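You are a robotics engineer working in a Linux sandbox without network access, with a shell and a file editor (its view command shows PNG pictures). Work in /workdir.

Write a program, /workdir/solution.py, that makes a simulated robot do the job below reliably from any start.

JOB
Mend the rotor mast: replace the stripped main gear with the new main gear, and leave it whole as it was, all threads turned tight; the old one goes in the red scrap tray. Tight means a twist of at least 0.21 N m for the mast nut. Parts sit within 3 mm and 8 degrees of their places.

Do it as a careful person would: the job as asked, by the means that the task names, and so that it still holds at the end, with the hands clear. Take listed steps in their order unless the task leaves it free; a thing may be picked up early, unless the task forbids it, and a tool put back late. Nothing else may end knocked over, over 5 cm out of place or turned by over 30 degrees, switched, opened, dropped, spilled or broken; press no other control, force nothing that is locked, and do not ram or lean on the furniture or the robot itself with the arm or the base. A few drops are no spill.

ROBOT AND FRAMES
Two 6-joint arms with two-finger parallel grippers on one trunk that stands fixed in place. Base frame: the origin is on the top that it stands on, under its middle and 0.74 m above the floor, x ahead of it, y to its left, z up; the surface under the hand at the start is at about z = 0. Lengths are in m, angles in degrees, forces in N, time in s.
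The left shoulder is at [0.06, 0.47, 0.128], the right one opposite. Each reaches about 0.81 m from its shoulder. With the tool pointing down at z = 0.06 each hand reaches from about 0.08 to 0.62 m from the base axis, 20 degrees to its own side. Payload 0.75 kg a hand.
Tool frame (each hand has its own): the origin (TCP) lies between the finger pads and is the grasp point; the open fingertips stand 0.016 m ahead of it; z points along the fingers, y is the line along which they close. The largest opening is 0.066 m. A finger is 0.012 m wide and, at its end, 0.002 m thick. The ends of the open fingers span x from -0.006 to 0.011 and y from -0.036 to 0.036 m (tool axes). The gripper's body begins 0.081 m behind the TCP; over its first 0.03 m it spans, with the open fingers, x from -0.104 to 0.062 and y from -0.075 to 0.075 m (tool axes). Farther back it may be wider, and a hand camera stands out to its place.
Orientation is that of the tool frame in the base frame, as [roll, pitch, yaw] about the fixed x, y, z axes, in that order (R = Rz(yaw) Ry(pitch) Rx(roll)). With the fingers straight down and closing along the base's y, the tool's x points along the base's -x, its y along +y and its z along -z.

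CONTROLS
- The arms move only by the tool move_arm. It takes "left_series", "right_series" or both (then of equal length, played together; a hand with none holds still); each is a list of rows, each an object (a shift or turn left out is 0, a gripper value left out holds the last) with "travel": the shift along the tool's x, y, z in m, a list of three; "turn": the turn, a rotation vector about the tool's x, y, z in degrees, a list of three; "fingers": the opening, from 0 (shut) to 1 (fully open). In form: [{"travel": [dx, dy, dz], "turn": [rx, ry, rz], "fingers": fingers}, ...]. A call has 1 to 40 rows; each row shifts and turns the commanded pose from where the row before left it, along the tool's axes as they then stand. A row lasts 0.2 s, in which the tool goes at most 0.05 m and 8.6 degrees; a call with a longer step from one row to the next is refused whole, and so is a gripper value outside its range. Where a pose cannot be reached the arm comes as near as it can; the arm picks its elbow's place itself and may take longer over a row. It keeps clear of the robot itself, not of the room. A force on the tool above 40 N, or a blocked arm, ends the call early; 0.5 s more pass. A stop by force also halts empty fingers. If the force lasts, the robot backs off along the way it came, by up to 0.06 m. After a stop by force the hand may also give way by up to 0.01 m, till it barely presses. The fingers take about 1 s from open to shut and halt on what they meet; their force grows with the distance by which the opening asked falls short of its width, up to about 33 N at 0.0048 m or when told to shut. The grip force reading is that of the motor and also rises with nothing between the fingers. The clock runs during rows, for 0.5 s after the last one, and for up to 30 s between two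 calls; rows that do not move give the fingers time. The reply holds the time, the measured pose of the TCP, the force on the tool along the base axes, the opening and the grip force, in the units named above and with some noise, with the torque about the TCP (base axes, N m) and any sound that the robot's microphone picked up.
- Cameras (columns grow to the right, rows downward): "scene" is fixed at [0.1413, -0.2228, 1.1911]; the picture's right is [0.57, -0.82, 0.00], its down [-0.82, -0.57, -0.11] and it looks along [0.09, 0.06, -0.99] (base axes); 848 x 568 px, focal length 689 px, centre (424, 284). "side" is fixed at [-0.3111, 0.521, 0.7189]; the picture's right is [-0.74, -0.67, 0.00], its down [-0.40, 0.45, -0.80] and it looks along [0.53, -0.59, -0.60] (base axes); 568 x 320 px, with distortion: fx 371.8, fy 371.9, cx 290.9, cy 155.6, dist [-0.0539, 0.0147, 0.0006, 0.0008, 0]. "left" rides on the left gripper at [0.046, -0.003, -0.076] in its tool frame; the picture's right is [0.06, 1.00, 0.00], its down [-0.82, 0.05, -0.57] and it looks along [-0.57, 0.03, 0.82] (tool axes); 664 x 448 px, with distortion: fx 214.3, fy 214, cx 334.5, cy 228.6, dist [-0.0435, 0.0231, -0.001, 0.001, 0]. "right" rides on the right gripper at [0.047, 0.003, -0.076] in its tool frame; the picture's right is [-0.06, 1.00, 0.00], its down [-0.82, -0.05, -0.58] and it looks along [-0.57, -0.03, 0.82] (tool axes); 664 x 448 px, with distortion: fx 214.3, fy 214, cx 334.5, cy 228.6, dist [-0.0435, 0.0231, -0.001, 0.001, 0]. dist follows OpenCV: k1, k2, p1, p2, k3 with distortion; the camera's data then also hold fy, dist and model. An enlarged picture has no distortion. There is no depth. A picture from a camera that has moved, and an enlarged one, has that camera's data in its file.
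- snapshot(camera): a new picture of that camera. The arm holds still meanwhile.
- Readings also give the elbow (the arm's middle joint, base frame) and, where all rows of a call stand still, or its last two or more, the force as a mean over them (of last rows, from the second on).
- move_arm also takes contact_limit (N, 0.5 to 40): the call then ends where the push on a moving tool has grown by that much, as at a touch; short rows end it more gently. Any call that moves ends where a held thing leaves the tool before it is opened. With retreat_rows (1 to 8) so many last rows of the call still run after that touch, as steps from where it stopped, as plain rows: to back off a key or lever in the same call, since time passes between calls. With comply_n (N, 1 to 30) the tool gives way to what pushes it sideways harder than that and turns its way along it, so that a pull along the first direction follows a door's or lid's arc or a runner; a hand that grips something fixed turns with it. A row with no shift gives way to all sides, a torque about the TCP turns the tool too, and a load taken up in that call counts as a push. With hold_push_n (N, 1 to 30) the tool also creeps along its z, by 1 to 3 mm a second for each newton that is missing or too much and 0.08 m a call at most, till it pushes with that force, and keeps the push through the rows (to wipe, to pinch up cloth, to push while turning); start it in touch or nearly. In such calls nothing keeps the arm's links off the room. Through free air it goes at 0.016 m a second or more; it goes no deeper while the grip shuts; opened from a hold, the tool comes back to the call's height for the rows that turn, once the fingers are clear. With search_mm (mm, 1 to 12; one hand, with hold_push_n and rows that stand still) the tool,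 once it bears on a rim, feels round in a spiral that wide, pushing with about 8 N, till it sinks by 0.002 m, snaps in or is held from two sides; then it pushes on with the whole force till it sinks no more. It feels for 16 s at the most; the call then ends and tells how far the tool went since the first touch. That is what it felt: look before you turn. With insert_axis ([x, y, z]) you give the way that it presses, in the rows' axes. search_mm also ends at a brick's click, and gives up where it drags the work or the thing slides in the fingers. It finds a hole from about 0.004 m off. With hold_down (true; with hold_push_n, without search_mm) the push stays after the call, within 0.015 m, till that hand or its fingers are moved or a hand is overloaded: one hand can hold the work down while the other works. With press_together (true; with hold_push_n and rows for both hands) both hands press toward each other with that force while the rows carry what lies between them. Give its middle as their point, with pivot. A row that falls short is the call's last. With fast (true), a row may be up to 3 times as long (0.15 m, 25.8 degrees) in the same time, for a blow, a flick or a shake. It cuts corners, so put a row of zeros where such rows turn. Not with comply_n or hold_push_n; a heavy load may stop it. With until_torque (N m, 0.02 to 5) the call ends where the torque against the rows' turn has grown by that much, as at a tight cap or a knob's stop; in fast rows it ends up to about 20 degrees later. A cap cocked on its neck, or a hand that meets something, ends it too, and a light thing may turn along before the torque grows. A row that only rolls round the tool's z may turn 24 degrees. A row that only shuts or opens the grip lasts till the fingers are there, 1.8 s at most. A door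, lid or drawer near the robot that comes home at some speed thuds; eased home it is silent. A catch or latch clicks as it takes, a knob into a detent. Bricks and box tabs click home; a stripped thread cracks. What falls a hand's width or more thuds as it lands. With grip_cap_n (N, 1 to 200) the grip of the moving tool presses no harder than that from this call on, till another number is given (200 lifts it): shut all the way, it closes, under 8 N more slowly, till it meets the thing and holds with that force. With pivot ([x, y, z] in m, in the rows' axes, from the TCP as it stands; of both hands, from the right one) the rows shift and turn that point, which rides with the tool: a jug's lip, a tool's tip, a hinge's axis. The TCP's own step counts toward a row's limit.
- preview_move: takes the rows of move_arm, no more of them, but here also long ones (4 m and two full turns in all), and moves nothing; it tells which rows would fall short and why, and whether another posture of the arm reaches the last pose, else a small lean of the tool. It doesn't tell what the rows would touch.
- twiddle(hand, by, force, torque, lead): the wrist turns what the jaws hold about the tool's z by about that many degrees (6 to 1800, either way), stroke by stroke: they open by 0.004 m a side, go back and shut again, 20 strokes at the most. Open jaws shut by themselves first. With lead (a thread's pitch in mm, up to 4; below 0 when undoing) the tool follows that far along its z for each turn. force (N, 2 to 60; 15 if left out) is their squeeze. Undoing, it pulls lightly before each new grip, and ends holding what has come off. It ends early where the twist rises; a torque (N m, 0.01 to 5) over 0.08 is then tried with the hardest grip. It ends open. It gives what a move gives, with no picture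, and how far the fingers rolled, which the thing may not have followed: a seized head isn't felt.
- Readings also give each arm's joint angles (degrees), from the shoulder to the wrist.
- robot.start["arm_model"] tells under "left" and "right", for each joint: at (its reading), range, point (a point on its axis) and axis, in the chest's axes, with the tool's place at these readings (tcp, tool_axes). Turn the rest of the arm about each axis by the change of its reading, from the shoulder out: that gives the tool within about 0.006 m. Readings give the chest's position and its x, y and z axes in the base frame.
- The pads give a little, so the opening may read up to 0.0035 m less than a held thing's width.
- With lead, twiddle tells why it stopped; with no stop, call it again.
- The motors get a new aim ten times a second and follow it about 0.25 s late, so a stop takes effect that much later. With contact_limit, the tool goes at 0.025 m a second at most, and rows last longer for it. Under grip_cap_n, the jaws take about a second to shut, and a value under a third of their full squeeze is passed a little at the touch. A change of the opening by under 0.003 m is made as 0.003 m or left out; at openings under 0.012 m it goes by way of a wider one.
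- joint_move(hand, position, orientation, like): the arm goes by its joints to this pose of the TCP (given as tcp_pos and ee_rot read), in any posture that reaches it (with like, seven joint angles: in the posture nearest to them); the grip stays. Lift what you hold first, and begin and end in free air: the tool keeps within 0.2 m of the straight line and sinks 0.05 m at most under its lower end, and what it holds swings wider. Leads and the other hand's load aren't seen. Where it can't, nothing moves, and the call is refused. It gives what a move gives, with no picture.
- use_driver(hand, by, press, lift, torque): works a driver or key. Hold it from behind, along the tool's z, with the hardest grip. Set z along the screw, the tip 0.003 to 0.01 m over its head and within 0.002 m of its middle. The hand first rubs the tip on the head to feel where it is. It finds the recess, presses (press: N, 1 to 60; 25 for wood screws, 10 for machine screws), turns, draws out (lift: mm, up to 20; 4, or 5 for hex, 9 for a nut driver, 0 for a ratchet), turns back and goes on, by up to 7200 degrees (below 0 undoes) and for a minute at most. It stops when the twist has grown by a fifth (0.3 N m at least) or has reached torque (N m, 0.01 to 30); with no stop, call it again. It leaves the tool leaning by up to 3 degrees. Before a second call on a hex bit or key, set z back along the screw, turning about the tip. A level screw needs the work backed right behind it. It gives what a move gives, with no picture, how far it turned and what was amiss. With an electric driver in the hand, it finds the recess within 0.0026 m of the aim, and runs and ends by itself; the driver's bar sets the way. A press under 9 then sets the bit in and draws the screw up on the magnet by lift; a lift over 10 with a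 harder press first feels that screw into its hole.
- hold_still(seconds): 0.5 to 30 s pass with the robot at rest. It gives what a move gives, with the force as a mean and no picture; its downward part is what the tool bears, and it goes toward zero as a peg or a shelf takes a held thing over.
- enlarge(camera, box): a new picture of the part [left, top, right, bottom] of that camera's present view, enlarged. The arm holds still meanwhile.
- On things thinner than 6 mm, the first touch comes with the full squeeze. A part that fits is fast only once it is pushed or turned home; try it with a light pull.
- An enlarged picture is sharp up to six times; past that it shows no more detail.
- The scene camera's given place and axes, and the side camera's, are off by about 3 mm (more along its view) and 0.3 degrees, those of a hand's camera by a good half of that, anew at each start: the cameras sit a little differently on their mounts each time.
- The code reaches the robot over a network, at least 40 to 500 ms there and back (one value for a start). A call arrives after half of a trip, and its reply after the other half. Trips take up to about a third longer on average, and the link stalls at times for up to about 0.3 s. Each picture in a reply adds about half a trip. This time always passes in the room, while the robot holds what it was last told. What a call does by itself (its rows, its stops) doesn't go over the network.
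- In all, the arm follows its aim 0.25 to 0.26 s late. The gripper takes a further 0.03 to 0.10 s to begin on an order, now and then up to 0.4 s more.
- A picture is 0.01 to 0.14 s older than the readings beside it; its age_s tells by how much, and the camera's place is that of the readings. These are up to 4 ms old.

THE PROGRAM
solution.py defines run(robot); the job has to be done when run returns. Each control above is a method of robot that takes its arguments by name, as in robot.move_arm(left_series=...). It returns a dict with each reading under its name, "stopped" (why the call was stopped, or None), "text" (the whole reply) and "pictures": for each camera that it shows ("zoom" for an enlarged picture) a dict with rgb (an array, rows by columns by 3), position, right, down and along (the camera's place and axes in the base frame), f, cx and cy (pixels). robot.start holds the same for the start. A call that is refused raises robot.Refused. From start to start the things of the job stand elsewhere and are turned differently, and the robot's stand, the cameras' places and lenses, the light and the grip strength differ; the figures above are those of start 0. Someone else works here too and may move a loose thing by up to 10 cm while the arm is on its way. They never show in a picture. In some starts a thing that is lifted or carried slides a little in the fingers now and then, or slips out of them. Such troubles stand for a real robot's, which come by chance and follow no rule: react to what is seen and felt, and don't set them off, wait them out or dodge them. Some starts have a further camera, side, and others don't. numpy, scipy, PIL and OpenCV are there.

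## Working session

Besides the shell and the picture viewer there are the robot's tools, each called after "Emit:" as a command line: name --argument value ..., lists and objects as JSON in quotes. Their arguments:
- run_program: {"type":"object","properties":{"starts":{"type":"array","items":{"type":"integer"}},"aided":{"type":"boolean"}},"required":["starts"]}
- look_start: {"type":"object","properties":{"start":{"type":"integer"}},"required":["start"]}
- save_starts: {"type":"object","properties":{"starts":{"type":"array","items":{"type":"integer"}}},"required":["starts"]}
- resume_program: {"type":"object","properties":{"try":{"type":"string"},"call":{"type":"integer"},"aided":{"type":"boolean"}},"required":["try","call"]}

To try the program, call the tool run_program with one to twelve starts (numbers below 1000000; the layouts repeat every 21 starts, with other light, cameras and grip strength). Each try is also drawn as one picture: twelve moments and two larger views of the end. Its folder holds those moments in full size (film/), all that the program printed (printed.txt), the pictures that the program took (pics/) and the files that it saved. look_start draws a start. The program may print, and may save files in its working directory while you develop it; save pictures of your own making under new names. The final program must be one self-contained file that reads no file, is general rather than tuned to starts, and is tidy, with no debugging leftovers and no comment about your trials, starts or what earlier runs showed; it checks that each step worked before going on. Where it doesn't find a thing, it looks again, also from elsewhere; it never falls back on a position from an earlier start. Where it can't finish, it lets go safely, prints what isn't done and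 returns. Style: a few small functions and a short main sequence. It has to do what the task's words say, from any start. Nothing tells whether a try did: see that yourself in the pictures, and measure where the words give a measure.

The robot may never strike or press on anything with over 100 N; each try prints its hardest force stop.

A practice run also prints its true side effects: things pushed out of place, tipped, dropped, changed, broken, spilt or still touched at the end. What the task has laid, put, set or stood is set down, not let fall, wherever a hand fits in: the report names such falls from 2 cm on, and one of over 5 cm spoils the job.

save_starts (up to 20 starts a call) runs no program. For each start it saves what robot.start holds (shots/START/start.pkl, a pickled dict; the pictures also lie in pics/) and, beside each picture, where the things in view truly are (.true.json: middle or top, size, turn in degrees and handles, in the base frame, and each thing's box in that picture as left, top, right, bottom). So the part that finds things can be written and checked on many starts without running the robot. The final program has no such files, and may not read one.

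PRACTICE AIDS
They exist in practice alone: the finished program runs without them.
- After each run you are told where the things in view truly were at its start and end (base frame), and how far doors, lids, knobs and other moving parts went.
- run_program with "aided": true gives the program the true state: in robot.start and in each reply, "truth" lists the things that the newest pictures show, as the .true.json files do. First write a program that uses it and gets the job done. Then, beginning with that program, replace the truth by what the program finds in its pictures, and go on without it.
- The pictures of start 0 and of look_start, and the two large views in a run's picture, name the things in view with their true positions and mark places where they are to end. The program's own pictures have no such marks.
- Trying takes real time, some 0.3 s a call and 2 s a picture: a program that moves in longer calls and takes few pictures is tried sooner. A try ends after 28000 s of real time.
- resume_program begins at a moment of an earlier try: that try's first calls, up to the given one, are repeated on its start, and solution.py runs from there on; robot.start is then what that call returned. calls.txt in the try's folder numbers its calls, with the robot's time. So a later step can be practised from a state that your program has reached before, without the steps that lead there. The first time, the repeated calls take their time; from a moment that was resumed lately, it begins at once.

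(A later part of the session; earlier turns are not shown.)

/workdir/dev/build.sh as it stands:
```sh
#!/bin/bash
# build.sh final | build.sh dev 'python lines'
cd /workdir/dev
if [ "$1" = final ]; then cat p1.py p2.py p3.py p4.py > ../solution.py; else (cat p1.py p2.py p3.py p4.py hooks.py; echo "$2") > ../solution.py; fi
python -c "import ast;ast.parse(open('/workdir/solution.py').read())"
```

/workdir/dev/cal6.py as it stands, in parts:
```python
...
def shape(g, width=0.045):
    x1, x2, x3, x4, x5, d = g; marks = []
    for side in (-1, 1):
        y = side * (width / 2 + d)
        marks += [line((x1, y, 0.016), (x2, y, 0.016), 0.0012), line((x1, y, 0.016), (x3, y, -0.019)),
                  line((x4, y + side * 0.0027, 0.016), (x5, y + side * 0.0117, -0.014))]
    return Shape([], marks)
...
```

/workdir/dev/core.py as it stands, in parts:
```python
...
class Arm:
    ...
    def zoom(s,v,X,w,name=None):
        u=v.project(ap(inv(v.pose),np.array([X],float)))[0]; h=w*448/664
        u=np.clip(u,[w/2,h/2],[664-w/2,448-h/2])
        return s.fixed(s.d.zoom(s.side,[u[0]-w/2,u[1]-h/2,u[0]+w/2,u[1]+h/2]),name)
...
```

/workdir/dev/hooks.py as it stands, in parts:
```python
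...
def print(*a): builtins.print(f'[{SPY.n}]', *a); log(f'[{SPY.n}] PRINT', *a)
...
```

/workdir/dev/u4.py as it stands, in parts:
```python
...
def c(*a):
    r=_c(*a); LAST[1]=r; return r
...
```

Emit:
run_program --starts '[400,104,20,210]' --aided true

```text
start 400: the program ran to its end; ended at 523 s after 310 calls; force stops 0; side effects: none; picture: runs/043_start400/film.png
truly, at the start (base frame, m): main gear middle [0.284, 0.22, 0.024], turned 128.0 degrees; bearing block middle [0.27, -0.08, 0.088], turned -90.0 degrees; swashplate middle [0.266, -0.08, 0.12], turned -90.0 degrees; rotor head middle [0.27, -0.08, 0.152], turned -90.0 degrees; mast nut middle [0.27, -0.08, 0.174], turned -90.0 degrees; stripped main gear middle [0.27, -0.08, 0.06], turned -90.0 degrees; red scrap tray inside top [0.285, -0.33, 0.014], turned -90.0 degrees; blue tool box lid middle [0.623, 0.355, 0.27], turned to -0.0 degrees (shut 0.0, open 100.0); scrap tray middle [0.285, -0.33, 0.023], turned -90.0 degrees; mast stand middle [0.27, -0.08, 0.093], turned -90.0 degrees; blue tool box middle [0.631, 0.352, 0.115], turned 65.0 degrees; rotor project board middle [0.325, -0.08, 0.01], turned -90.0 degrees; blue tool box latch middle [0.749, 0.392, 0.237], turned to -0.0 degrees (shut 0.0, open 80.0); rotor leaflet middle [0.568, -0.426, 0.133], turned -90.0 degrees
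truly, at the end (base frame, m): main gear middle [0.27, -0.081, 0.06], turned 90.0 degrees; bearing block middle [0.231, -0.207, 0.024], turned 180.0 degrees; swashplate middle [0.311, -0.201, 0.028], turned 179.0 degrees; rotor head middle [0.4, -0.151, 0.025], turned -90.0 degrees; mast nut middle [0.405, -0.28, 0.017], turned 61.0 degrees; stripped main gear middle [0.287, -0.327, 0.028], turned -90.0 degrees; red scrap tray inside top [0.285, -0.33, 0.014], turned -90.0 degrees; scrap tray middle [0.285, -0.33, 0.023], turned -90.0 degrees; rotor leaflet middle [0.568, -0.426, 0.133], turned -90.0 degrees; blue tool box lid middle [0.623, 0.355, 0.27], turned to -0.0 degrees (shut 0.0, open 100.0); blue tool box middle [0.631, 0.352, 0.115], turned 65.0 degrees
truly, parts that move: blue tool box lid turns from 0 (shut) to 100 (open) degrees: -0 at the start, -0 to -0 on the way, -0 at the end; blue tool box latch turns from 0 (shut) to 80 (open) degrees: -0 at the start, -0 to -0 on the way, -0 at the end

start 104: the program ran to its end; ended at 557 s after 294 calls; force stops 0; side effects: none; picture: runs/043_start104/film.png
truly, at the start (base frame, m): main gear middle [0.26, 0.219, 0.024], turned -130.0 degrees; bearing block middle [0.27, -0.08, 0.088], turned -90.0 degrees; swashplate middle [0.266, -0.08, 0.12], turned -90.0 degrees; rotor head middle [0.27, -0.08, 0.152], turned -90.0 degrees; mast nut middle [0.27, -0.08, 0.174], turned -90.0 degrees; stripped main gear middle [0.27, -0.08, 0.06], turned -90.0 degrees; red scrap tray inside top [0.285, -0.33, 0.014], turned -90.0 degrees; blue tool box lid middle [0.623, 0.355, 0.27], turned to -0.0 degrees (shut 0.0, open 100.0); scrap tray middle [0.285, -0.33, 0.023], turned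 -90.0 degrees; blue tool box middle [0.63, 0.352, 0.115], turned 65.0 degrees; mast stand middle [0.27, -0.08, 0.093], turned -90.0 degrees; rotor project board middle [0.325, -0.08, 0.01], turned -90.0 degrees; rotor leaflet middle [0.603, -0.378, 0.133], turned -90.0 degrees
truly, at the end (base frame, m): main gear middle [0.27, -0.08, 0.06], turned -90.0 degrees; bearing block middle [0.36, -0.166, 0.024], turned -180.0 degrees; swashplate middle [0.319, -0.201, 0.028], turned -179.0 degrees; rotor head middle [0.401, -0.149, 0.025], turned -90.0 degrees; mast nut middle [0.404, -0.28, 0.017], turned 55.0 degrees; stripped main gear middle [0.287, -0.323, 0.028], turned -90.0 degrees; red scrap tray inside top [0.285, -0.33, 0.014], turned -90.0 degrees; scrap tray middle [0.285, -0.33, 0.023], turned -90.0 degrees; blue tool box lid middle [0.623, 0.355, 0.27], turned to -0.0 degrees (shut 0.0, open 100.0); blue tool box middle [0.63, 0.352, 0.115], turned 65.0 degrees; rotor leaflet middle [0.603, -0.378, 0.133], turned -90.0 degrees; mast stand middle [0.27, -0.08, 0.093], turned -90.0 degrees
truly, parts that move: blue tool box lid turns from 0 (shut) to 100 (open) degrees: -0 at the start, -0 to -0 on the way, -0 at the end

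start 20: the program ran to its end; ended at 596 s after 292 calls; force stops 0; side effects: none; picture: runs/043_start20/film.png
truly, at the start (base frame, m): main gear middle [0.26, 0.219, 0.024], turned -130.0 degrees; bearing block middle [0.27, -0.08, 0.088], turned -90.0 degrees; swashplate middle [0.266, -0.08, 0.12], turned -90.0 degrees; rotor head middle [0.27, -0.08, 0.152], turned -90.0 degrees; mast nut middle [0.27, -0.08, 0.174], turned -90.0 degrees; stripped main gear middle [0.27, -0.08, 0.06], turned -90.0 degrees; red scrap tray inside top [0.285, -0.33, 0.014], turned -90.0 degrees; blue tool box lid middle [0.623, 0.355, 0.27], turned to -0.0 degrees (shut 0.0, open 100.0); mast stand middle [0.27, -0.08, 0.093], turned -90.0 degrees; scrap tray middle [0.285, -0.33, 0.023], turned -90.0 degrees; blue tool box middle [0.63, 0.352, 0.115], turned 65.0 degrees; rotor project board middle [0.325, -0.08, 0.01], turned -90.0 degrees; rotor leaflet middle [0.603, -0.378, 0.133], turned -90.0 degrees
truly, at the end (base frame, m): main gear middle [0.269, -0.08, 0.06], turned -90.0 degrees; bearing block middle [0.361, -0.164, 0.024], turned 180.0 degrees; swashplate middle [0.32, -0.202, 0.028], turned -179.0 degrees; rotor head middle [0.399, -0.149, 0.025], turned -90.0 degrees; mast nut middle [0.406, -0.28, 0.017], turned 48.0 degrees; stripped main gear middle [0.288, -0.326, 0.028], turned -90.0 degrees; red scrap tray inside top [0.285, -0.33, 0.014], turned -90.0 degrees; scrap tray middle [0.285, -0.33, 0.023], turned -90.0 degrees; blue tool box lid middle [0.623, 0.355, 0.27], turned to -0.0 degrees (shut 0.0, open 100.0); blue tool box middle [0.63, 0.352, 0.115], turned 65.0 degrees; rotor leaflet middle [0.603, -0.378, 0.133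], turned -90.0 degrees; mast stand middle [0.27, -0.08, 0.093], turned -90.0 degrees
truly, parts that move: blue tool box lid turns from 0 (shut) to 100 (open) degrees: -0 at the start, -0 to -0 on the way, -0 at the end

start 210: the program ran to its end; ended at 615 s after 296 calls; force stops 0; side effects: none; picture: runs/043_start210/film.png
truly, at the start (base frame, m): main gear middle [0.272, 0.258, 0.024], turned -121.0 degrees; bearing block middle [0.27, -0.08, 0.088], turned -90.0 degrees; swashplate middle [0.266, -0.08, 0.12], turned -90.0 degrees; rotor head middle [0.27, -0.08, 0.152], turned -90.0 degrees; mast nut middle [0.27, -0.08, 0.174], turned -90.0 degrees; stripped main gear middle [0.27, -0.08, 0.06], turned -90.0 degrees; red scrap tray inside top [0.285, -0.33, 0.014], turned -90.0 degrees; mast stand middle [0.27, -0.08, 0.093], turned -90.0 degrees; scrap tray middle [0.285, -0.33, 0.023], turned -90.0 degrees; rotor project board middle [0.325, -0.08, 0.01], turned -90.0 degrees; rotor leaflet middle [0.575, -0.415, 0.133], turned -92.0 degrees; blue tool box lid middle [0.623, 0.355, 0.27], turned to -0.0 degrees (shut 0.0, open 100.0)
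truly, at the end (base frame, m): main gear middle [0.27, -0.081, 0.06], turned -89.0 degrees; bearing block middle [0.23, -0.205, 0.024], turned 180.0 degrees; swashplate middle [0.311, -0.2, 0.028], turned -179.0 degrees; rotor head middle [0.401, -0.149, 0.025], turned -90.0 degrees; mast nut middle [0.404, -0.279, 0.017], turned 61.0 degrees; stripped main gear middle [0.29, -0.324, 0.028], turned -91.0 degrees; red scrap tray inside top [0.285, -0.33, 0.014], turned -90.0 degrees; scrap tray middle [0.285, -0.33, 0.023], turned -90.0 degrees; rotor leaflet middle [0.575, -0.415, 0.133], turned -92.0 degrees; blue tool box lid middle [0.623, 0.355, 0.27], turned to -0.0 degrees (shut 0.0, open 100.0); blue tool box middle [0.63, 0.352, 0.115], turned 65.0 degrees
truly, parts that move: blue tool box lid turns from 0 (shut) to 100 (open) degrees: -0 at the start, -0 to -0 on the way, -0 at the end
```

```bash
cd /workdir/runs; for s in 400 104 20 210; do echo == $s; cat 043_start$s/printed.txt; grep "BOARD\|look False\|!!\|MOVED" 043_start$s/log.txt | cut -c1-170;  awk '/step 7/,/step 8/' 043_start$s/log.txt | grep "look\|hold\|lower\|spot" | cut -c1-170 | head -30 | tail -n 30 | awk 'NR<5 || /hold|lower|False/'; done
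```

```text
== 400
[9] BOARD s0.78 [270.1 -76.7   0. ] y0.1 l0.0
[225] look True s0.81 shift [-3.5  3.   2.2] [-2.2  1.6  3.9] at [ 47. 304. 223.]
[227] look True s0.82 shift [-1.2 -0.2 -0.2] [-0.  -0.1  0.1] at [ -2. 120. 219.]
[230] spot new gear False r0.45 c0 s0.48 t-1.00 None
[232] look True s0.81 shift [0.4 0.3 0.5] [-0.  -0.1  0.1] at [ -2.  -1. 225.]
[233] spot new gear False r0.006 c0 s0.17 t-1.00 [ 0.  0. 46.] y0.0 l0.0 |est-true [ -14. -300.   36.] ty218.0 tt0
[236] spot new gear False r0.12 c0 s0.22 t-1.00 [110. 130.  10.] y0.0 l0.0 |est-true [  96. -170.    0.] ty218.0 tt0
[241] spot new gear False r0.12 c0 s0.11 t-1.00 [-50. 130.  10.] y0.0 l0.0 |est-true [ -64. -170.    0.] ty218.0 tt0
[260] hold True new gear s0.69 w0.0305 d [ 1.   0.3 -0.6] [-0.2  0.   1.5] part [ 68.7 200.9  61.1] y-1.5 l0.4 |est-true [-0.4 -0.1 -0.9] ty179.0 tt0
[262] lower x1 -0.5 part [ 70.5 199.9   9.5] y0.3 l0.0 F[-2.0, 1.2, 17.0]
[294] hold True new gear s0.70 w0.0308 d [-0.9  0.2 -0.6] [-0.2 -0.7 -0.2] part [ -0.3  -0.9 199.2] y0.4 l0.6 |est-true [-0.4  0.2 -0.8] ty180.0 tt0
[302] lower x7 -0.1 part [ 0.6 -1.4 45.9] y-0.1 l0.4 F[-2.1, 6.8, 13.7]
== 104
[13] BOARD s0.88 [268.1 -91.3   0. ] y6.7 l0.0
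[19] look False s0.31 shift [0. 0. 0.] [0. 0. 0.] at [ -1. -19. 241.]
[223] look True s0.88 shift [-41.6  -8.1   4.2] [-2.4  4.1  9.3] at [  8. 290. 223.]
[225] look True s0.89 shift [ 9.1 -1.3  0. ] [-0.  -0.   0.2] at [  9. 119. 221.]
[229] look True s0.94 shift [-1.7 -0.4 -0.5] [ 0.2  0.2 -0.3] at [ 27. 312. 139.]
[229] spot new gear True r0.12 c0 s0.65 t1.00 [-10.2 299.9  11.7] y-40.2 l1.5 |est-true [-0.6  0.9  1.7] ty-40.0 tt0
[243] hold True new gear s0.73 w0.0304 d [0.7 0.4 0.4] [-0.  -0.3  0.4] part [ 71.2 202.3  58.9] y-0.1 l0.1 |est-true [ 0.1 -0.8 -0.1] ty1.0 tt0
[245] lower x1 -0.0 part [ 69.5 200.2  10. ] y-0.0 l0.1 F[-3.3, 3.3, 17.2]
[276] hold True new gear s0.69 w0.0307 d [ 0.5  0.4 -0. ] [-0.3 -0.2 -0.2] part [  1.4   1.1 197. ] y0.5 l0.9 |est-true [-0.8 -0.  -0. ] ty1.0 tt1
[286] lower x7 0.2 part [ 0.7 -1.5 46.2] y-0.1 l0.4 F[-0.7, 3.9, 12.8]
== 20
[13] BOARD s0.89 [267.4 -91.2   0. ] y6.7 l0.0
[19] look False s0.39 shift [0. 0. 0.] [0. 0. 0.] at [  1. -21. 241.]
[224] look True s0.86 shift [-42.2  -7.6   4.7] [-2.4  3.8  9.3] at [  9. 291. 222.]
[226] look True s0.87 shift [ 8.7 -0.4  0.1] [0.1 0.  0.3] at [  7. 120. 222.]
[230] look True s0.89 shift [-1.4 -0.5 -0.5] [ 0.   0.1 -0.2] at [ 26. 316. 140.]
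[230] spot new gear True r0.12 c0 s0.67 t1.00 [ -9.4 299.   11.4] y-40.1 l1.0 |est-true [0.7 0.2 1.4] ty-40.0 tt0
[243] hold True new gear s0.67 w0.0304 d [-1.1  0.3 -0.5] [-0.1 -0.3 -0.2] part [ 71.5 199.   59.6] y0.3 l0.3 |est-true [ 0.4 -0.1 -0.4] ty1.0 tt0
[245] lower x1 -0.2 part [ 70.2 199.    9.8] y-0.4 l0.5 F[-0.5, -0.5, 19.2]
[275] hold True new gear s0.69 w0.031 d [0.2 0.2 0. ] [-0.1 -0.3  0.2] part [  4.    1.  196.2] y0.2 l0.6 |est-true [-0.1 -0.   0.2] ty0.0 tt1
[284] lower x7 0.8 part [ 0.7 -1.4 46.8] y-0.2 l0.7 F[0.0, -1.6, 4.4]
== 210
[13] BOARD s0.91 [276.1 -78.9   0. ] y-4.9 l0.0
[226] look True s0.80 shift [26.8 -5.7  4.6] [-3.3  2.1 -2.1] at [ 77. 296. 227.]
[228] look True s0.84 shift [-1.9  0.7 -0.3] [-0.1 -0.   0.1] at [  0. 119. 222.]
[232] look True s0.84 shift [-0.1 -0.5 -0.5] [-0.  -0.  -0.2] at [-31. 340. 138.]
[232] spot new gear True r0.12 c0 s0.59 t1.00 [  1.6 337.5  10.1] y-30.6 l1.0 |est-true [-0.6 -0.6  0.1] ty-31.0 tt0
[245] hold True new gear s0.66 w0.0302 d [0.1 0.4 0.9] [ 0.1 -0.1 -0. ] part [ 67.9 199.3  60. ] y0.0 l0.1 |est-true [-0.1 -0.6  0. ] ty1.0 tt0
[247] lower x1 -0.1 part [ 70.7 199.7   9.9] y-0.2 l0.1 F[-1.4, 1.0, 12.9]
[279] hold True new gear s0.65 w0.0309 d [-3.   0.3  0.2] [ 0.  -0.5 -0.3] part [  2.6  -1.  202.6] y0.2 l0.4 |est-true [-0.5  0.1  0.6] ty0.0 tt0
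[288] lower x7 0.8 part [ 0.9 -0.4 46.8] y0.2 l0.4 F[-1.0, 5.0, 12.4]
```

```bash
cd /workdir/dev && ./build.sh final && mkdir -p old/v044 && cp p?.py hooks.py ../solution.py old/v044/ && awk 'length>120' ../solution.py; grep -n "open(\|pickle\|truth\|import" ../solution.py; wc -l ../solution.py
```

```text
7:from copy import copy
8:from itertools import cycle, product
10:import cv2
11:import numpy as np
12:from numpy.linalg import inv, norm
13:from scipy.spatial import ConvexHull
14:from scipy.spatial.transform import Rotation
1167 ../solution.py
```

Emit:
run_program --starts '[500,501,502,503,504,505,506,507,508,509,510,511]'

```text
start 500: the program ran to its end; ended at 772 s after 479 calls; force stops 0; side effects: none; picture: runs/044_start500/film.png
truly, at the start (base frame, m): main gear middle [0.208, 0.071, 0.024], turned -70.0 degrees; bearing block middle [0.27, -0.08, 0.088], turned -90.0 degrees; swashplate middle [0.266, -0.08, 0.12], turned -90.0 degrees; rotor head middle [0.27, -0.08, 0.152], turned -90.0 degrees; mast nut middle [0.27, -0.08, 0.174], turned -90.0 degrees; stripped main gear middle [0.27, -0.08, 0.06], turned -90.0 degrees; red scrap tray inside top [0.285, -0.33, 0.014], turned -90.0 degrees; blue tool box lid middle [0.623, 0.355, 0.27], turned to -0.0 degrees (shut 0.0, open 100.0); scrap tray middle [0.285, -0.33, 0.023], turned -90.0 degrees; blue tool box middle [0.63, 0.352, 0.115], turned 65.0 degrees; mast stand middle [0.27, -0.08, 0.093], turned -90.0 degrees; rotor project board middle [0.325, -0.08, 0.01], turned -90.0 degrees; rotor leaflet middle [0.594, -0.39, 0.133], turned -95.0 degrees
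truly, at the end (base frame, m): main gear middle [0.27, -0.081, 0.06], turned -90.0 degrees; bearing block middle [0.27, -0.08, 0.088], turned -91.0 degrees; swashplate middle [0.266, -0.081, 0.12], turned -90.0 degrees; rotor head middle [0.27, -0.081, 0.152], turned -90.0 degrees; mast nut middle [0.27, -0.081, 0.174], turned -121.0 degrees; stripped main gear middle [0.288, -0.328, 0.028], turned -91.0 degrees; red scrap tray inside top [0.285, -0.33, 0.014], turned -90.0 degrees; scrap tray middle [0.285, -0.33, 0.023], turned -90.0 degrees; blue tool box lid middle [0.623, 0.355, 0.27], turned to -0.0 degrees (shut 0.0, open 100.0); rotor leaflet middle [0.594, -0.39, 0.133], turned -95.0 degrees; blue tool box middle [0.63, 0.352, 0.115], turned 65.0 degrees; mast stand middle [0.27, -0.081, 0.093], turned -90.0 degrees
truly, parts that move: blue tool box lid turns from 0 (shut) to 100 (open) degrees: -0 at the start, -0 to -0 on the way, -0 at the end

start 501: the program ran to its end; ended at 930 s after 473 calls; force stops 0; side effects: none; picture: runs/044_start501/film.png
truly, at the start (base frame, m): main gear middle [0.211, 0.145, 0.024], turned -74.0 degrees; bearing block middle [0.27, -0.08, 0.088], turned -90.0 degrees; swashplate middle [0.266, -0.08, 0.12], turned -90.0 degrees; rotor head middle [0.27, -0.08, 0.152], turned -90.0 degrees; mast nut middle [0.27, -0.08, 0.174], turned -90.0 degrees; stripped main gear middle [0.27, -0.08, 0.06], turned -90.0 degrees; red scrap tray inside top [0.285, -0.33, 0.014], turned -90.0 degrees; scrap tray middle [0.285, -0.33, 0.023], turned -90.0 degrees; blue tool box lid middle [0.623, 0.355, 0.27], turned to -0.0 degrees (shut 0.0, open 100.0); mast stand middle [0.27, -0.08, 0.093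], turned -90.0 degrees; rotor project board middle [0.325, -0.08, 0.01], turned -90.0 degrees; rotor leaflet middle [0.602, -0.405, 0.133], turned -86.0 degrees; blue tool box middle [0.631, 0.352, 0.115], turned 65.0 degrees
truly, at the end (base frame, m): main gear middle [0.271, -0.08, 0.06], turned -89.0 degrees; bearing block middle [0.27, -0.08, 0.088], turned -91.0 degrees; swashplate middle [0.266, -0.08, 0.12], turned -90.0 degrees; rotor head middle [0.27, -0.08, 0.152], turned -90.0 degrees; mast nut middle [0.27, -0.08, 0.174], turned -92.0 degrees; stripped main gear middle [0.287, -0.327, 0.028], turned -91.0 degrees; red scrap tray inside top [0.285, -0.33, 0.014], turned -90.0 degrees; scrap tray middle [0.285, -0.33, 0.023], turned -90.0 degrees; blue tool box lid middle [0.623, 0.355, 0.27], turned to -0.0 degrees (shut 0.0, open 100.0); rotor leaflet middle [0.602, -0.405, 0.133], turned -86.0 degrees; blue tool box middle [0.631, 0.352, 0.115], turned 65.0 degrees; mast stand middle [0.27, -0.08, 0.093], turned -90.0 degrees
truly, parts that move: blue tool box lid turns from 0 (shut) to 100 (open) degrees: -0 at the start, -0 to -0 on the way, -0 at the end

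start 502: the program ran to its end; ended at 837 s after 491 calls; force stops 0; side effects: none; picture: runs/044_start502/film.png
truly, at the start (base frame, m): main gear middle [0.186, 0.215, 0.023], turned 94.0 degrees; bearing block middle [0.27, -0.08, 0.088], turned -90.0 degrees; swashplate middle [0.266, -0.08, 0.12], turned -90.0 degrees; rotor head middle [0.27, -0.08, 0.152], turned -90.0 degrees; mast nut middle [0.27, -0.08, 0.174], turned -90.0 degrees; stripped main gear middle [0.27, -0.08, 0.06], turned -90.0 degrees; red scrap tray inside top [0.285, -0.33, 0.014], turned -90.0 degrees; scrap tray middle [0.285, -0.33, 0.023], turned -90.0 degrees; mast stand middle [0.27, -0.08, 0.093], turned -90.0 degrees; rotor project board middle [0.325, -0.08, 0.01], turned -90.0 degrees; blue tool box lid middle [0.623, 0.355, 0.27], turned to -0.0 degrees (shut 0.0, open 100.0); blue tool box middle [0.631, 0.352, 0.115], turned 65.0 degrees; rotor leaflet middle [0.598, -0.389, 0.133], turned -92.0 degrees
truly, at the end (base frame, m): main gear middle [0.27, -0.081, 0.06], turned 90.0 degrees; bearing block middle [0.271, -0.079, 0.088], turned -90.0 degrees; swashplate middle [0.267, -0.08, 0.12], turned -90.0 degrees; rotor head middle [0.271, -0.081, 0.152], turned -90.0 degrees; mast nut middle [0.27, -0.08, 0.174], turned -103.0 degrees; stripped main gear middle [0.288, -0.328, 0.028], turned -90.0 degrees; red scrap tray inside top [0.285, -0.33, 0.014], turned -90.0 degrees; scrap tray middle [0.285, -0.33, 0.023], turned -90.0 degrees; blue tool box lid middle [0.623, 0.355, 0.27], turned to -0.0 degrees (shut 0.0, open 100.0); rotor leaflet middle [0.598, -0.389, 0.133], turned -92.0 degrees; blue tool box middle [0.631, 0.352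, 0.115], turned 65.0 degrees; mast stand middle [0.27, -0.08, 0.093], turned -90.0 degrees
truly, parts that move: blue tool box lid turns from 0 (shut) to 100 (open) degrees: -0 at the start, -0 to -0 on the way, -0 at the end
the new gear is not where it was

start 503: the program ran to its end; ended at 965 s after 489 calls; force stops 0; side effects: none; picture: runs/044_start503/film.png
truly, at the start (base frame, m): main gear middle [0.26, 0.219, 0.024], turned -130.0 degrees; bearing block middle [0.27, -0.08, 0.088], turned -90.0 degrees; swashplate middle [0.266, -0.08, 0.12], turned -90.0 degrees; rotor head middle [0.27, -0.08, 0.152], turned -90.0 degrees; mast nut middle [0.27, -0.08, 0.174], turned -90.0 degrees; stripped main gear middle [0.27, -0.08, 0.06], turned -90.0 degrees; red scrap tray inside top [0.285, -0.33, 0.014], turned -90.0 degrees; mast stand middle [0.27, -0.08, 0.093], turned -90.0 degrees; scrap tray middle [0.285, -0.33, 0.023], turned -90.0 degrees; blue tool box lid middle [0.623, 0.355, 0.27], turned to -0.0 degrees (shut 0.0, open 100.0); rotor project board middle [0.325, -0.08, 0.01], turned -90.0 degrees; blue tool box middle [0.631, 0.352, 0.115], turned 65.0 degrees; rotor leaflet middle [0.603, -0.378, 0.133], turned -90.0 degrees
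truly, at the end (base frame, m): main gear middle [0.27, -0.081, 0.06], turned -90.0 degrees; bearing block middle [0.27, -0.08, 0.088], turned -90.0 degrees; swashplate middle [0.266, -0.08, 0.12], turned -90.0 degrees; rotor head middle [0.27, -0.081, 0.152], turned -90.0 degrees; mast nut middle [0.27, -0.081, 0.174], turned -104.0 degrees; stripped main gear middle [0.287, -0.329, 0.028], turned -90.0 degrees; red scrap tray inside top [0.285, -0.33, 0.014], turned -90.0 degrees; scrap tray middle [0.285, -0.33, 0.023], turned -90.0 degrees; blue tool box lid middle [0.623, 0.355, 0.27], turned to -0.0 degrees (shut 0.0, open 100.0); rotor leaflet middle [0.603, -0.378, 0.133], turned -90.0 degrees; blue tool box middle [0.631, 0.352, 0.115], turned 65.0 degrees; mast stand middle [0.27, -0.081, 0.093], turned -90.0 degrees
truly, parts that move: blue tool box lid turns from 0 (shut) to 100 (open) degrees: -0 at the start, -0 to -0 on the way, -0 at the end

start 504: the program ran to its end; ended at 799 s after 482 calls; force stops 0; side effects: none; picture: runs/044_start504/film.png
truly, at the start (base frame, m): main gear middle [0.272, 0.258, 0.024], turned -121.0 degrees; bearing block middle [0.27, -0.08, 0.088], turned -90.0 degrees; swashplate middle [0.266, -0.08, 0.12], turned -90.0 degrees; rotor head middle [0.27, -0.08, 0.152], turned -90.0 degrees; mast nut middle [0.27, -0.08, 0.174], turned -90.0 degrees; stripped main gear middle [0.27, -0.08, 0.06], turned -90.0 degrees; red scrap tray inside top [0.285, -0.33, 0.014], turned -90.0 degrees; blue tool box lid middle [0.623, 0.355, 0.27], turned to -0.0 degrees (shut 0.0, open 100.0); scrap tray middle [0.285, -0.33, 0.023], turned -90.0 degrees; mast stand middle [0.27, -0.08, 0.093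], turned -90.0 degrees; blue tool box middle [0.631, 0.352, 0.115], turned 65.0 degrees; rotor project board middle [0.325, -0.08, 0.01], turned -90.0 degrees; rotor leaflet middle [0.575, -0.416, 0.133], turned -92.0 degrees
truly, at the end (base frame, m): main gear middle [0.27, -0.08, 0.06], turned -90.0 degrees; bearing block middle [0.271, -0.079, 0.088], turned -90.0 degrees; swashplate middle [0.267, -0.08, 0.12], turned -90.0 degrees; rotor head middle [0.271, -0.08, 0.152], turned -91.0 degrees; mast nut middle [0.27, -0.08, 0.174], turned -119.0 degrees; stripped main gear middle [0.286, -0.327, 0.028], turned -90.0 degrees; red scrap tray inside top [0.285, -0.33, 0.014], turned -90.0 degrees; scrap tray middle [0.285, -0.33, 0.023], turned -90.0 degrees; rotor leaflet middle [0.575, -0.416, 0.133], turned -92.0 degrees; blue tool box lid middle [0.623, 0.355, 0.27], turned to -0.0 degrees (shut 0.0, open 100.0); blue tool box middle [0.631, 0.352, 0.115], turned 65.0 degrees; mast stand middle [0.27, -0.08, 0.093], turned -90.0 degrees
truly, parts that move: blue tool box lid turns from 0 (shut) to 100 (open) degrees: -0 at the start, -0 to -0 on the way, -0 at the end

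start 505: the program ran to its end; ended at 810 s after 506 calls; force stops 0; side effects: none; picture: runs/044_start505/film.png
truly, at the start (base frame, m): main gear middle [0.284, 0.22, 0.024], turned 128.0 degrees; bearing block middle [0.27, -0.08, 0.088], turned -90.0 degrees; swashplate middle [0.266, -0.08, 0.12], turned -90.0 degrees; rotor head middle [0.27, -0.08, 0.152], turned -90.0 degrees; mast nut middle [0.27, -0.08, 0.174], turned -90.0 degrees; stripped main gear middle [0.27, -0.08, 0.06], turned -90.0 degrees; red scrap tray inside top [0.285, -0.33, 0.014], turned -90.0 degrees; scrap tray middle [0.285, -0.33, 0.023], turned -90.0 degrees; mast stand middle [0.27, -0.08, 0.093], turned -90.0 degrees; rotor project board middle [0.325, -0.08, 0.01], turned -90.0 degrees; rotor leaflet middle [0.568, -0.425, 0.133], turned -90.0 degrees; blue tool box lid middle [0.623, 0.355, 0.27], turned to -0.0 degrees (shut 0.0, open 100.0)
truly, at the end (base frame, m): main gear middle [0.27, -0.08, 0.06], turned 90.0 degrees; bearing block middle [0.271, -0.08, 0.088], turned -61.0 degrees; swashplate middle [0.266, -0.081, 0.12], turned -89.0 degrees; rotor head middle [0.27, -0.081, 0.152], turned -90.0 degrees; mast nut middle [0.27, -0.08, 0.174], turned -97.0 degrees; stripped main gear middle [0.289, -0.325, 0.028], turned -91.0 degrees; red scrap tray inside top [0.285, -0.33, 0.014], turned -90.0 degrees; scrap tray middle [0.285, -0.33, 0.023], turned -90.0 degrees; rotor leaflet middle [0.568, -0.425, 0.133], turned -90.0 degrees; blue tool box lid middle [0.623, 0.355, 0.27], turned to -0.0 degrees (shut 0.0, open 100.0); blue tool box middle [0.63, 0.352, 0.115], turned 65.0 degrees; mast stand middle [0.27, -0.08, 0.093],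 turned -90.0 degrees
truly, parts that move: blue tool box lid turns from 0 (shut) to 100 (open) degrees: -0 at the start, -0 to -0 on the way, -0 at the end
the bearing block is not between the fingers

start 506: the program ran to its end; ended at 809 s after 471 calls; force stops 0; side effects: none; picture: runs/044_start506/film.png
truly, at the start (base frame, m): main gear middle [0.266, 0.19, 0.024], turned -150.0 degrees; bearing block middle [0.27, -0.08, 0.088], turned -90.0 degrees; swashplate middle [0.266, -0.08, 0.12], turned -90.0 degrees; rotor head middle [0.27, -0.08, 0.152], turned -90.0 degrees; mast nut middle [0.27, -0.08, 0.174], turned -90.0 degrees; stripped main gear middle [0.27, -0.08, 0.06], turned -90.0 degrees; red scrap tray inside top [0.285, -0.33, 0.014], turned -90.0 degrees; blue tool box lid middle [0.623, 0.355, 0.27], turned to -0.0 degrees (shut 0.0, open 100.0); mast stand middle [0.27, -0.08, 0.093], turned -90.0 degrees; scrap tray middle [0.285, -0.33, 0.023], turned -90.0 degrees; blue tool box middle [0.631, 0.352, 0.115], turned 65.0 degrees; rotor project board middle [0.325, -0.08, 0.01], turned -90.0 degrees; rotor leaflet middle [0.603, -0.394, 0.133], turned -90.0 degrees
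truly, at the end (base frame, m): main gear middle [0.271, -0.081, 0.06], turned -90.0 degrees; bearing block middle [0.271, -0.08, 0.088], turned -90.0 degrees; swashplate middle [0.267, -0.08, 0.12], turned -89.0 degrees; rotor head middle [0.271, -0.08, 0.152], turned -90.0 degrees; mast nut middle [0.27, -0.08, 0.174], turned -144.0 degrees; stripped main gear middle [0.289, -0.326, 0.028], turned -90.0 degrees; red scrap tray inside top [0.285, -0.33, 0.014], turned -90.0 degrees; scrap tray middle [0.285, -0.33, 0.023], turned -90.0 degrees; blue tool box lid middle [0.623, 0.355, 0.27], turned to -0.0 degrees (shut 0.0, open 100.0); rotor leaflet middle [0.603, -0.394, 0.133], turned -90.0 degrees; blue tool box middle [0.631, 0.352, 0.115], turned 65.0 degrees; mast stand middle [0.27, -0.08, 0.093], turned -90.0 degrees
truly, parts that move: blue tool box lid turns from 0 (shut) to 100 (open) degrees: -0 at the start, -0 to -0 on the way, -0 at the end

start 507: the program ran to its end; ended at 774 s after 475 calls; force stops 0; side effects: none; picture: runs/044_start507/film.png
truly, at the start (base frame, m): main gear middle [0.331, 0.207, 0.024], turned -52.0 degrees; swashplate middle [0.266, -0.08, 0.12], turned -90.0 degrees; rotor head middle [0.27, -0.08, 0.152], turned -90.0 degrees; mast nut middle [0.27, -0.08, 0.174], turned -90.0 degrees; stripped main gear middle [0.27, -0.08, 0.06], turned -90.0 degrees; red scrap tray inside top [0.285, -0.33, 0.014], turned -90.0 degrees; scrap tray middle [0.285, -0.33, 0.023], turned -90.0 degrees; mast stand middle [0.27, -0.08, 0.093], turned -90.0 degrees; rotor project board middle [0.325, -0.08, 0.01], turned -90.0 degrees; rotor leaflet middle [0.584, -0.395, 0.133], turned -88.0 degrees
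truly, at the end (base frame, m): main gear middle [0.271, -0.08, 0.06], turned -90.0 degrees; bearing block middle [0.271, -0.08, 0.088], turned -91.0 degrees; swashplate middle [0.266, -0.081, 0.12], turned -90.0 degrees; rotor head middle [0.27, -0.08, 0.152], turned -91.0 degrees; mast nut middle [0.27, -0.08, 0.174], turned -125.0 degrees; stripped main gear middle [0.289, -0.327, 0.028], turned -90.0 degrees; red scrap tray inside top [0.285, -0.33, 0.014], turned -90.0 degrees; scrap tray middle [0.285, -0.33, 0.023], turned -90.0 degrees; rotor leaflet middle [0.584, -0.395, 0.133], turned -88.0 degrees; blue tool box lid middle [0.623, 0.355, 0.27], turned to -0.0 degrees (shut 0.0, open 100.0); blue tool box middle [0.63, 0.352, 0.115], turned 65.0 degrees; mast stand middle [0.27, -0.08, 0.093], turned -90.0 degrees
truly, parts that move: blue tool box lid turns from 0 (shut) to 100 (open) degrees: -0 at the start, -0 to -0 on the way, -0 at the end

start 508: the program ran to its end; ended at 774 s after 476 calls; force stops 0; side effects: none; picture: runs/044_start508/film.png
truly, at the start (base frame, m): main gear middle [0.248, 0.151, 0.024], turned -162.0 degrees; bearing block middle [0.27, -0.08, 0.088], turned -90.0 degrees; swashplate middle [0.266, -0.08, 0.12], turned -90.0 degrees; rotor head middle [0.27, -0.08, 0.152], turned -90.0 degrees; mast nut middle [0.27, -0.08, 0.174], turned -90.0 degrees; stripped main gear middle [0.27, -0.08, 0.06], turned -90.0 degrees; red scrap tray inside top [0.285, -0.33, 0.014], turned -90.0 degrees; scrap tray middle [0.285, -0.33, 0.023], turned -90.0 degrees; blue tool box lid middle [0.623, 0.355, 0.27], turned to -0.0 degrees (shut 0.0, open 100.0); mast stand middle [0.27, -0.08, 0.093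], turned -90.0 degrees; rotor leaflet middle [0.579, -0.397, 0.133], turned -87.0 degrees; rotor project board middle [0.325, -0.08, 0.01], turned -90.0 degrees; blue tool box middle [0.63, 0.352, 0.115], turned 65.0 degrees
truly, at the end (base frame, m): main gear middle [0.27, -0.081, 0.06], turned -90.0 degrees; bearing block middle [0.27, -0.08, 0.088], turned -93.0 degrees; swashplate middle [0.266, -0.081, 0.12], turned -90.0 degrees; rotor head middle [0.269, -0.081, 0.152], turned -90.0 degrees; mast nut middle [0.27, -0.081, 0.174], turned -114.0 degrees; stripped main gear middle [0.287, -0.325, 0.028], turned -90.0 degrees; red scrap tray inside top [0.285, -0.33, 0.014], turned -90.0 degrees; scrap tray middle [0.285, -0.33, 0.023], turned -90.0 degrees; rotor leaflet middle [0.579, -0.397, 0.133], turned -87.0 degrees; blue tool box lid middle [0.623, 0.355, 0.27], turned to -0.0 degrees (shut 0.0, open 100.0); blue tool box middle [0.63, 0.352, 0.115], turned 65.0 degrees; mast stand middle [0.27, -0.081, 0.093], turned -90.0 degrees
truly, parts that move: blue tool box lid turns from 0 (shut) to 100 (open) degrees: -0 at the start, -0 to -0 on the way, -0 at the end

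start 509: the program ran to its end; ended at 870 s after 519 calls; force stops 0; side effects: none; picture: runs/044_start509/film.png
truly, at the start (base frame, m): main gear middle [0.321, 0.23, 0.024], turned -158.0 degrees; bearing block middle [0.27, -0.08, 0.088], turned -90.0 degrees; swashplate middle [0.266, -0.08, 0.12], turned -90.0 degrees; rotor head middle [0.27, -0.08, 0.152], turned -90.0 degrees; mast nut middle [0.27, -0.08, 0.174], turned -90.0 degrees; stripped main gear middle [0.27, -0.08, 0.06], turned -90.0 degrees; red scrap tray inside top [0.285, -0.33, 0.014], turned -90.0 degrees; scrap tray middle [0.285, -0.33, 0.023], turned -90.0 degrees; blue tool box lid middle [0.623, 0.355, 0.27], turned to -0.0 degrees (shut 0.0, open 100.0); mast stand middle [0.27, -0.08, 0.093], turned -90.0 degrees; rotor project board middle [0.325, -0.08, 0.01], turned -90.0 degrees; blue tool box middle [0.631, 0.352, 0.115], turned 65.0 degrees
truly, at the end (base frame, m): main gear middle [0.27, -0.081, 0.06], turned -90.0 degrees; bearing block middle [0.27, -0.08, 0.088], turned -90.0 degrees; swashplate middle [0.266, -0.081, 0.12], turned -89.0 degrees; rotor head middle [0.27, -0.081, 0.152], turned -90.0 degrees; mast nut middle [0.27, -0.081, 0.174], turned -111.0 degrees; stripped main gear middle [0.288, -0.326, 0.028], turned -91.0 degrees; red scrap tray inside top [0.285, -0.33, 0.014], turned -90.0 degrees; scrap tray middle [0.285, -0.33, 0.023], turned -90.0 degrees; blue tool box lid middle [0.623, 0.355, 0.27], turned to -0.0 degrees (shut 0.0, open 100.0); rotor leaflet middle [0.607, -0.39, 0.133], turned -91.0 degrees; blue tool box middle [0.631, 0.352, 0.115], turned 65.0 degrees
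truly, parts that move: blue tool box lid turns from 0 (shut) to 100 (open) degrees: -0 at the start, -0 to -0 on the way, -0 at the end
the swashplate is not between the fingers
the rotor head is not where it was

start 510: the program ran to its end; ended at 851 s after 469 calls; force stops 0; side effects: none; picture: runs/044_start510/film.png
truly, at the start (base frame, m): main gear middle [0.25, 0.235, 0.024], turned 139.0 degrees; bearing block middle [0.27, -0.08, 0.088], turned -90.0 degrees; swashplate middle [0.266, -0.08, 0.12], turned -90.0 degrees; rotor head middle [0.27, -0.08, 0.152], turned -90.0 degrees; mast nut middle [0.27, -0.08, 0.174], turned -90.0 degrees; stripped main gear middle [0.27, -0.08, 0.06], turned -90.0 degrees; red scrap tray inside top [0.285, -0.33, 0.014], turned -90.0 degrees; mast stand middle [0.27, -0.08, 0.093], turned -90.0 degrees; scrap tray middle [0.285, -0.33, 0.023], turned -90.0 degrees; rotor project board middle [0.325, -0.08, 0.01], turned -90.0 degrees; blue tool box lid middle [0.623, 0.355, 0.27], turned to -0.0 degrees (shut 0.0, open 100.0); blue tool box middle [0.63, 0.352, 0.115], turned 65.0 degrees; rotor leaflet middle [0.591, -0.408, 0.133], turned -95.0 degrees
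truly, at the end (base frame, m): main gear middle [0.271, -0.08, 0.06], turned 90.0 degrees; bearing block middle [0.271, -0.08, 0.088], turned -91.0 degrees; swashplate middle [0.266, -0.081, 0.12], turned -89.0 degrees; rotor head middle [0.27, -0.081, 0.152], turned -90.0 degrees; mast nut middle [0.27, -0.08, 0.174], turned -126.0 degrees; stripped main gear middle [0.287, -0.329, 0.028], turned -91.0 degrees; red scrap tray inside top [0.285, -0.33, 0.014], turned -90.0 degrees; scrap tray middle [0.285, -0.33, 0.023], turned -90.0 degrees; blue tool box lid middle [0.623, 0.355, 0.27], turned to -0.0 degrees (shut 0.0, open 100.0); rotor leaflet middle [0.591, -0.408, 0.133], turned -95.0 degrees; blue tool box middle [0.63, 0.352, 0.115], turned 65.0 degrees
truly, parts that move: blue tool box lid turns from 0 (shut) to 100 (open) degrees: -0 at the start, -0 to -0 on the way, -0 at the end

start 511: the program ran to its end; ended at 925 s after 514 calls; force stops 0; side effects: none; picture: runs/044_start511/film.png
truly, at the start (base frame, m): main gear middle [0.188, 0.172, 0.023], turned 89.0 degrees; bearing block middle [0.27, -0.08, 0.088], turned -90.0 degrees; swashplate middle [0.266, -0.08, 0.12], turned -90.0 degrees; rotor head middle [0.27, -0.08, 0.152], turned -90.0 degrees; mast nut middle [0.27, -0.08, 0.174], turned -90.0 degrees; stripped main gear middle [0.27, -0.08, 0.06], turned -90.0 degrees; red scrap tray inside top [0.285, -0.33, 0.014], turned -90.0 degrees; blue tool box lid middle [0.623, 0.355, 0.27], turned to -0.0 degrees (shut 0.0, open 100.0); scrap tray middle [0.285, -0.33, 0.023], turned -90.0 degrees; mast stand middle [0.27, -0.08, 0.093], turned -90.0 degrees; blue tool box middle [0.631, 0.352, 0.115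], turned 65.0 degrees; rotor project board middle [0.325, -0.08, 0.01], turned -90.0 degrees; rotor leaflet middle [0.597, -0.406, 0.133], turned -92.0 degrees
truly, at the end (base frame, m): main gear middle [0.269, -0.08, 0.06], turned 90.0 degrees; bearing block middle [0.27, -0.08, 0.088], turned -100.0 degrees; swashplate middle [0.265, -0.081, 0.12], turned -89.0 degrees; rotor head middle [0.27, -0.081, 0.152], turned -90.0 degrees; mast nut middle [0.27, -0.081, 0.174], turned -94.0 degrees; stripped main gear middle [0.287, -0.323, 0.028], turned -90.0 degrees; red scrap tray inside top [0.285, -0.33, 0.014], turned -90.0 degrees; scrap tray middle [0.285, -0.33, 0.023], turned -90.0 degrees; blue tool box lid middle [0.623, 0.355, 0.27], turned to -0.0 degrees (shut 0.0, open 100.0); rotor leaflet middle [0.597, -0.406, 0.133], turned -92.0 degrees; blue tool box middle [0.631, 0.352, 0.115], turned 65.0 degrees
truly, parts that move: blue tool box lid turns from 0 (shut) to 100 (open) degrees: -0 at the start, -0 to -0 on the way, -0 at the end
the new gear is not between the fingers
```

View /workdir/runs/044_start505/film.png

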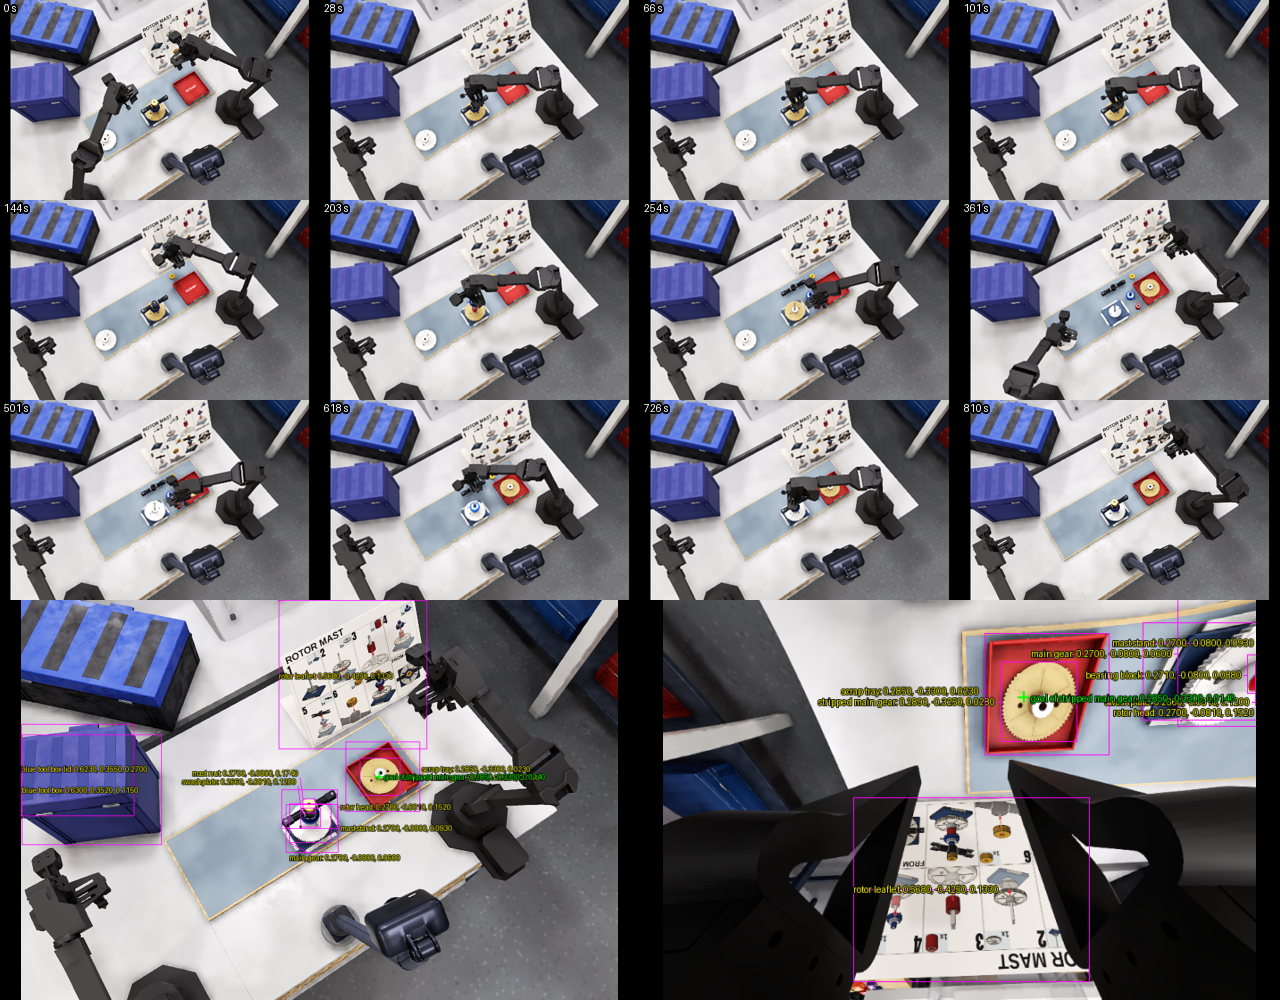

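```bash
cd /workdir/runs; ls 044_start511/pics | wc -l; ls 044_start511/pics | tail -60 | tr '\n' ' '; tail -5 044_start511/calls.txt | cut -c1-200; cat /tmp/m.py
```

```text
246
434_right.json 434_right.png 435_zoom.json 435_zoom.png 438_right.json 438_right.png 444_right.json 444_right.png 445_zoom.json 445_zoom.png 456_right.json 456_right.png 457_zoom.json 457_zoom.png 467_right.json 467_right.png 468_zoom.json 468_zoom.png 471_right.json 471_right.png 476_right.json 476_right.png 477_zoom.json 477_zoom.png 488_right.json 488_right.png 489_zoom.json 489_zoom.png 501_right.json 501_right.png 502_zoom.json 502_zoom.png 509_right.json 509_right.png 510_zoom.json 510_zoom.png 517_right.json 517_right.png 518_zoom.json 518_zoom.png 526_right.json 526_right.png 527_zoom.json 527_zoom.png 534_right.json 534_right.png 535_zoom.json 535_zoom.png 543_right.json 543_right.png 544_zoom.json 544_zoom.png 563_right.json 563_right.png 564_zoom.json 564_zoom.png 566_right.json 566_right.png 567_zoom.json 567_zoom.png 510 916.5 s enlarge
511 918.8 s move_arm
512 919.0 s snapshot
513 919.8 s enlarge
514 924.9 s move_arm
import sys
from PIL import Image, ImageDraw
out=sys.argv[1]; cols=int(sys.argv[2]); w=int(sys.argv[3]); fs=sys.argv[4:]
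ims=[Image.open(f).convert('RGB') for f in fs]
h=int(w*ims[0].height/ims[0].width)
M=Image.new('RGB',(cols*w,((len(ims)+cols-1)//cols)*h))
for i,(f,im) in enumerate(zip(fs,ims)):
    im=im.resize((w,h)); ImageDraw.Draw(im).text((4,4),f.split('/')[-1],fill=(255,0,255)); M.paste(im,((i%cols)*w,(i//cols)*h))
M.save(out)
```

```bash
cd /workdir/runs && python - <<'EOF'
import glob, numpy as np
from PIL import Image
out=[]
for r in ('044_start511','044_start505'):
    sc=[]
    for f in sorted(glob.glob(r+'/pics/*zoom.png')):
        a=np.array(Image.open(f).convert('RGB')).astype(float)
        h,w=a.shape[:2]; c=a[h//2-40:h//2+40,w//2-40:w//2+40]
        red=((c[...,0]>1.6*c[...,1])&(c[...,0]>1.5*c[...,2])&(c[...,0]>60)).mean()
        if red>0.25: sc.append(f)
    print(r,sc); out+=sc[:6]
open('/tmp/l.txt','w').write(' '.join(out))
EOF
python /tmp/m.py /tmp/a.png 4 480 $(cat /tmp/l.txt)
```

```text
044_start511 ['044_start511/pics/187_zoom.png', '044_start511/pics/200_zoom.png']
044_start505 ['044_start505/pics/184_zoom.png', '044_start505/pics/196_zoom.png', '044_start505/pics/334_zoom.png', '044_start505/pics/359_zoom.png']
```

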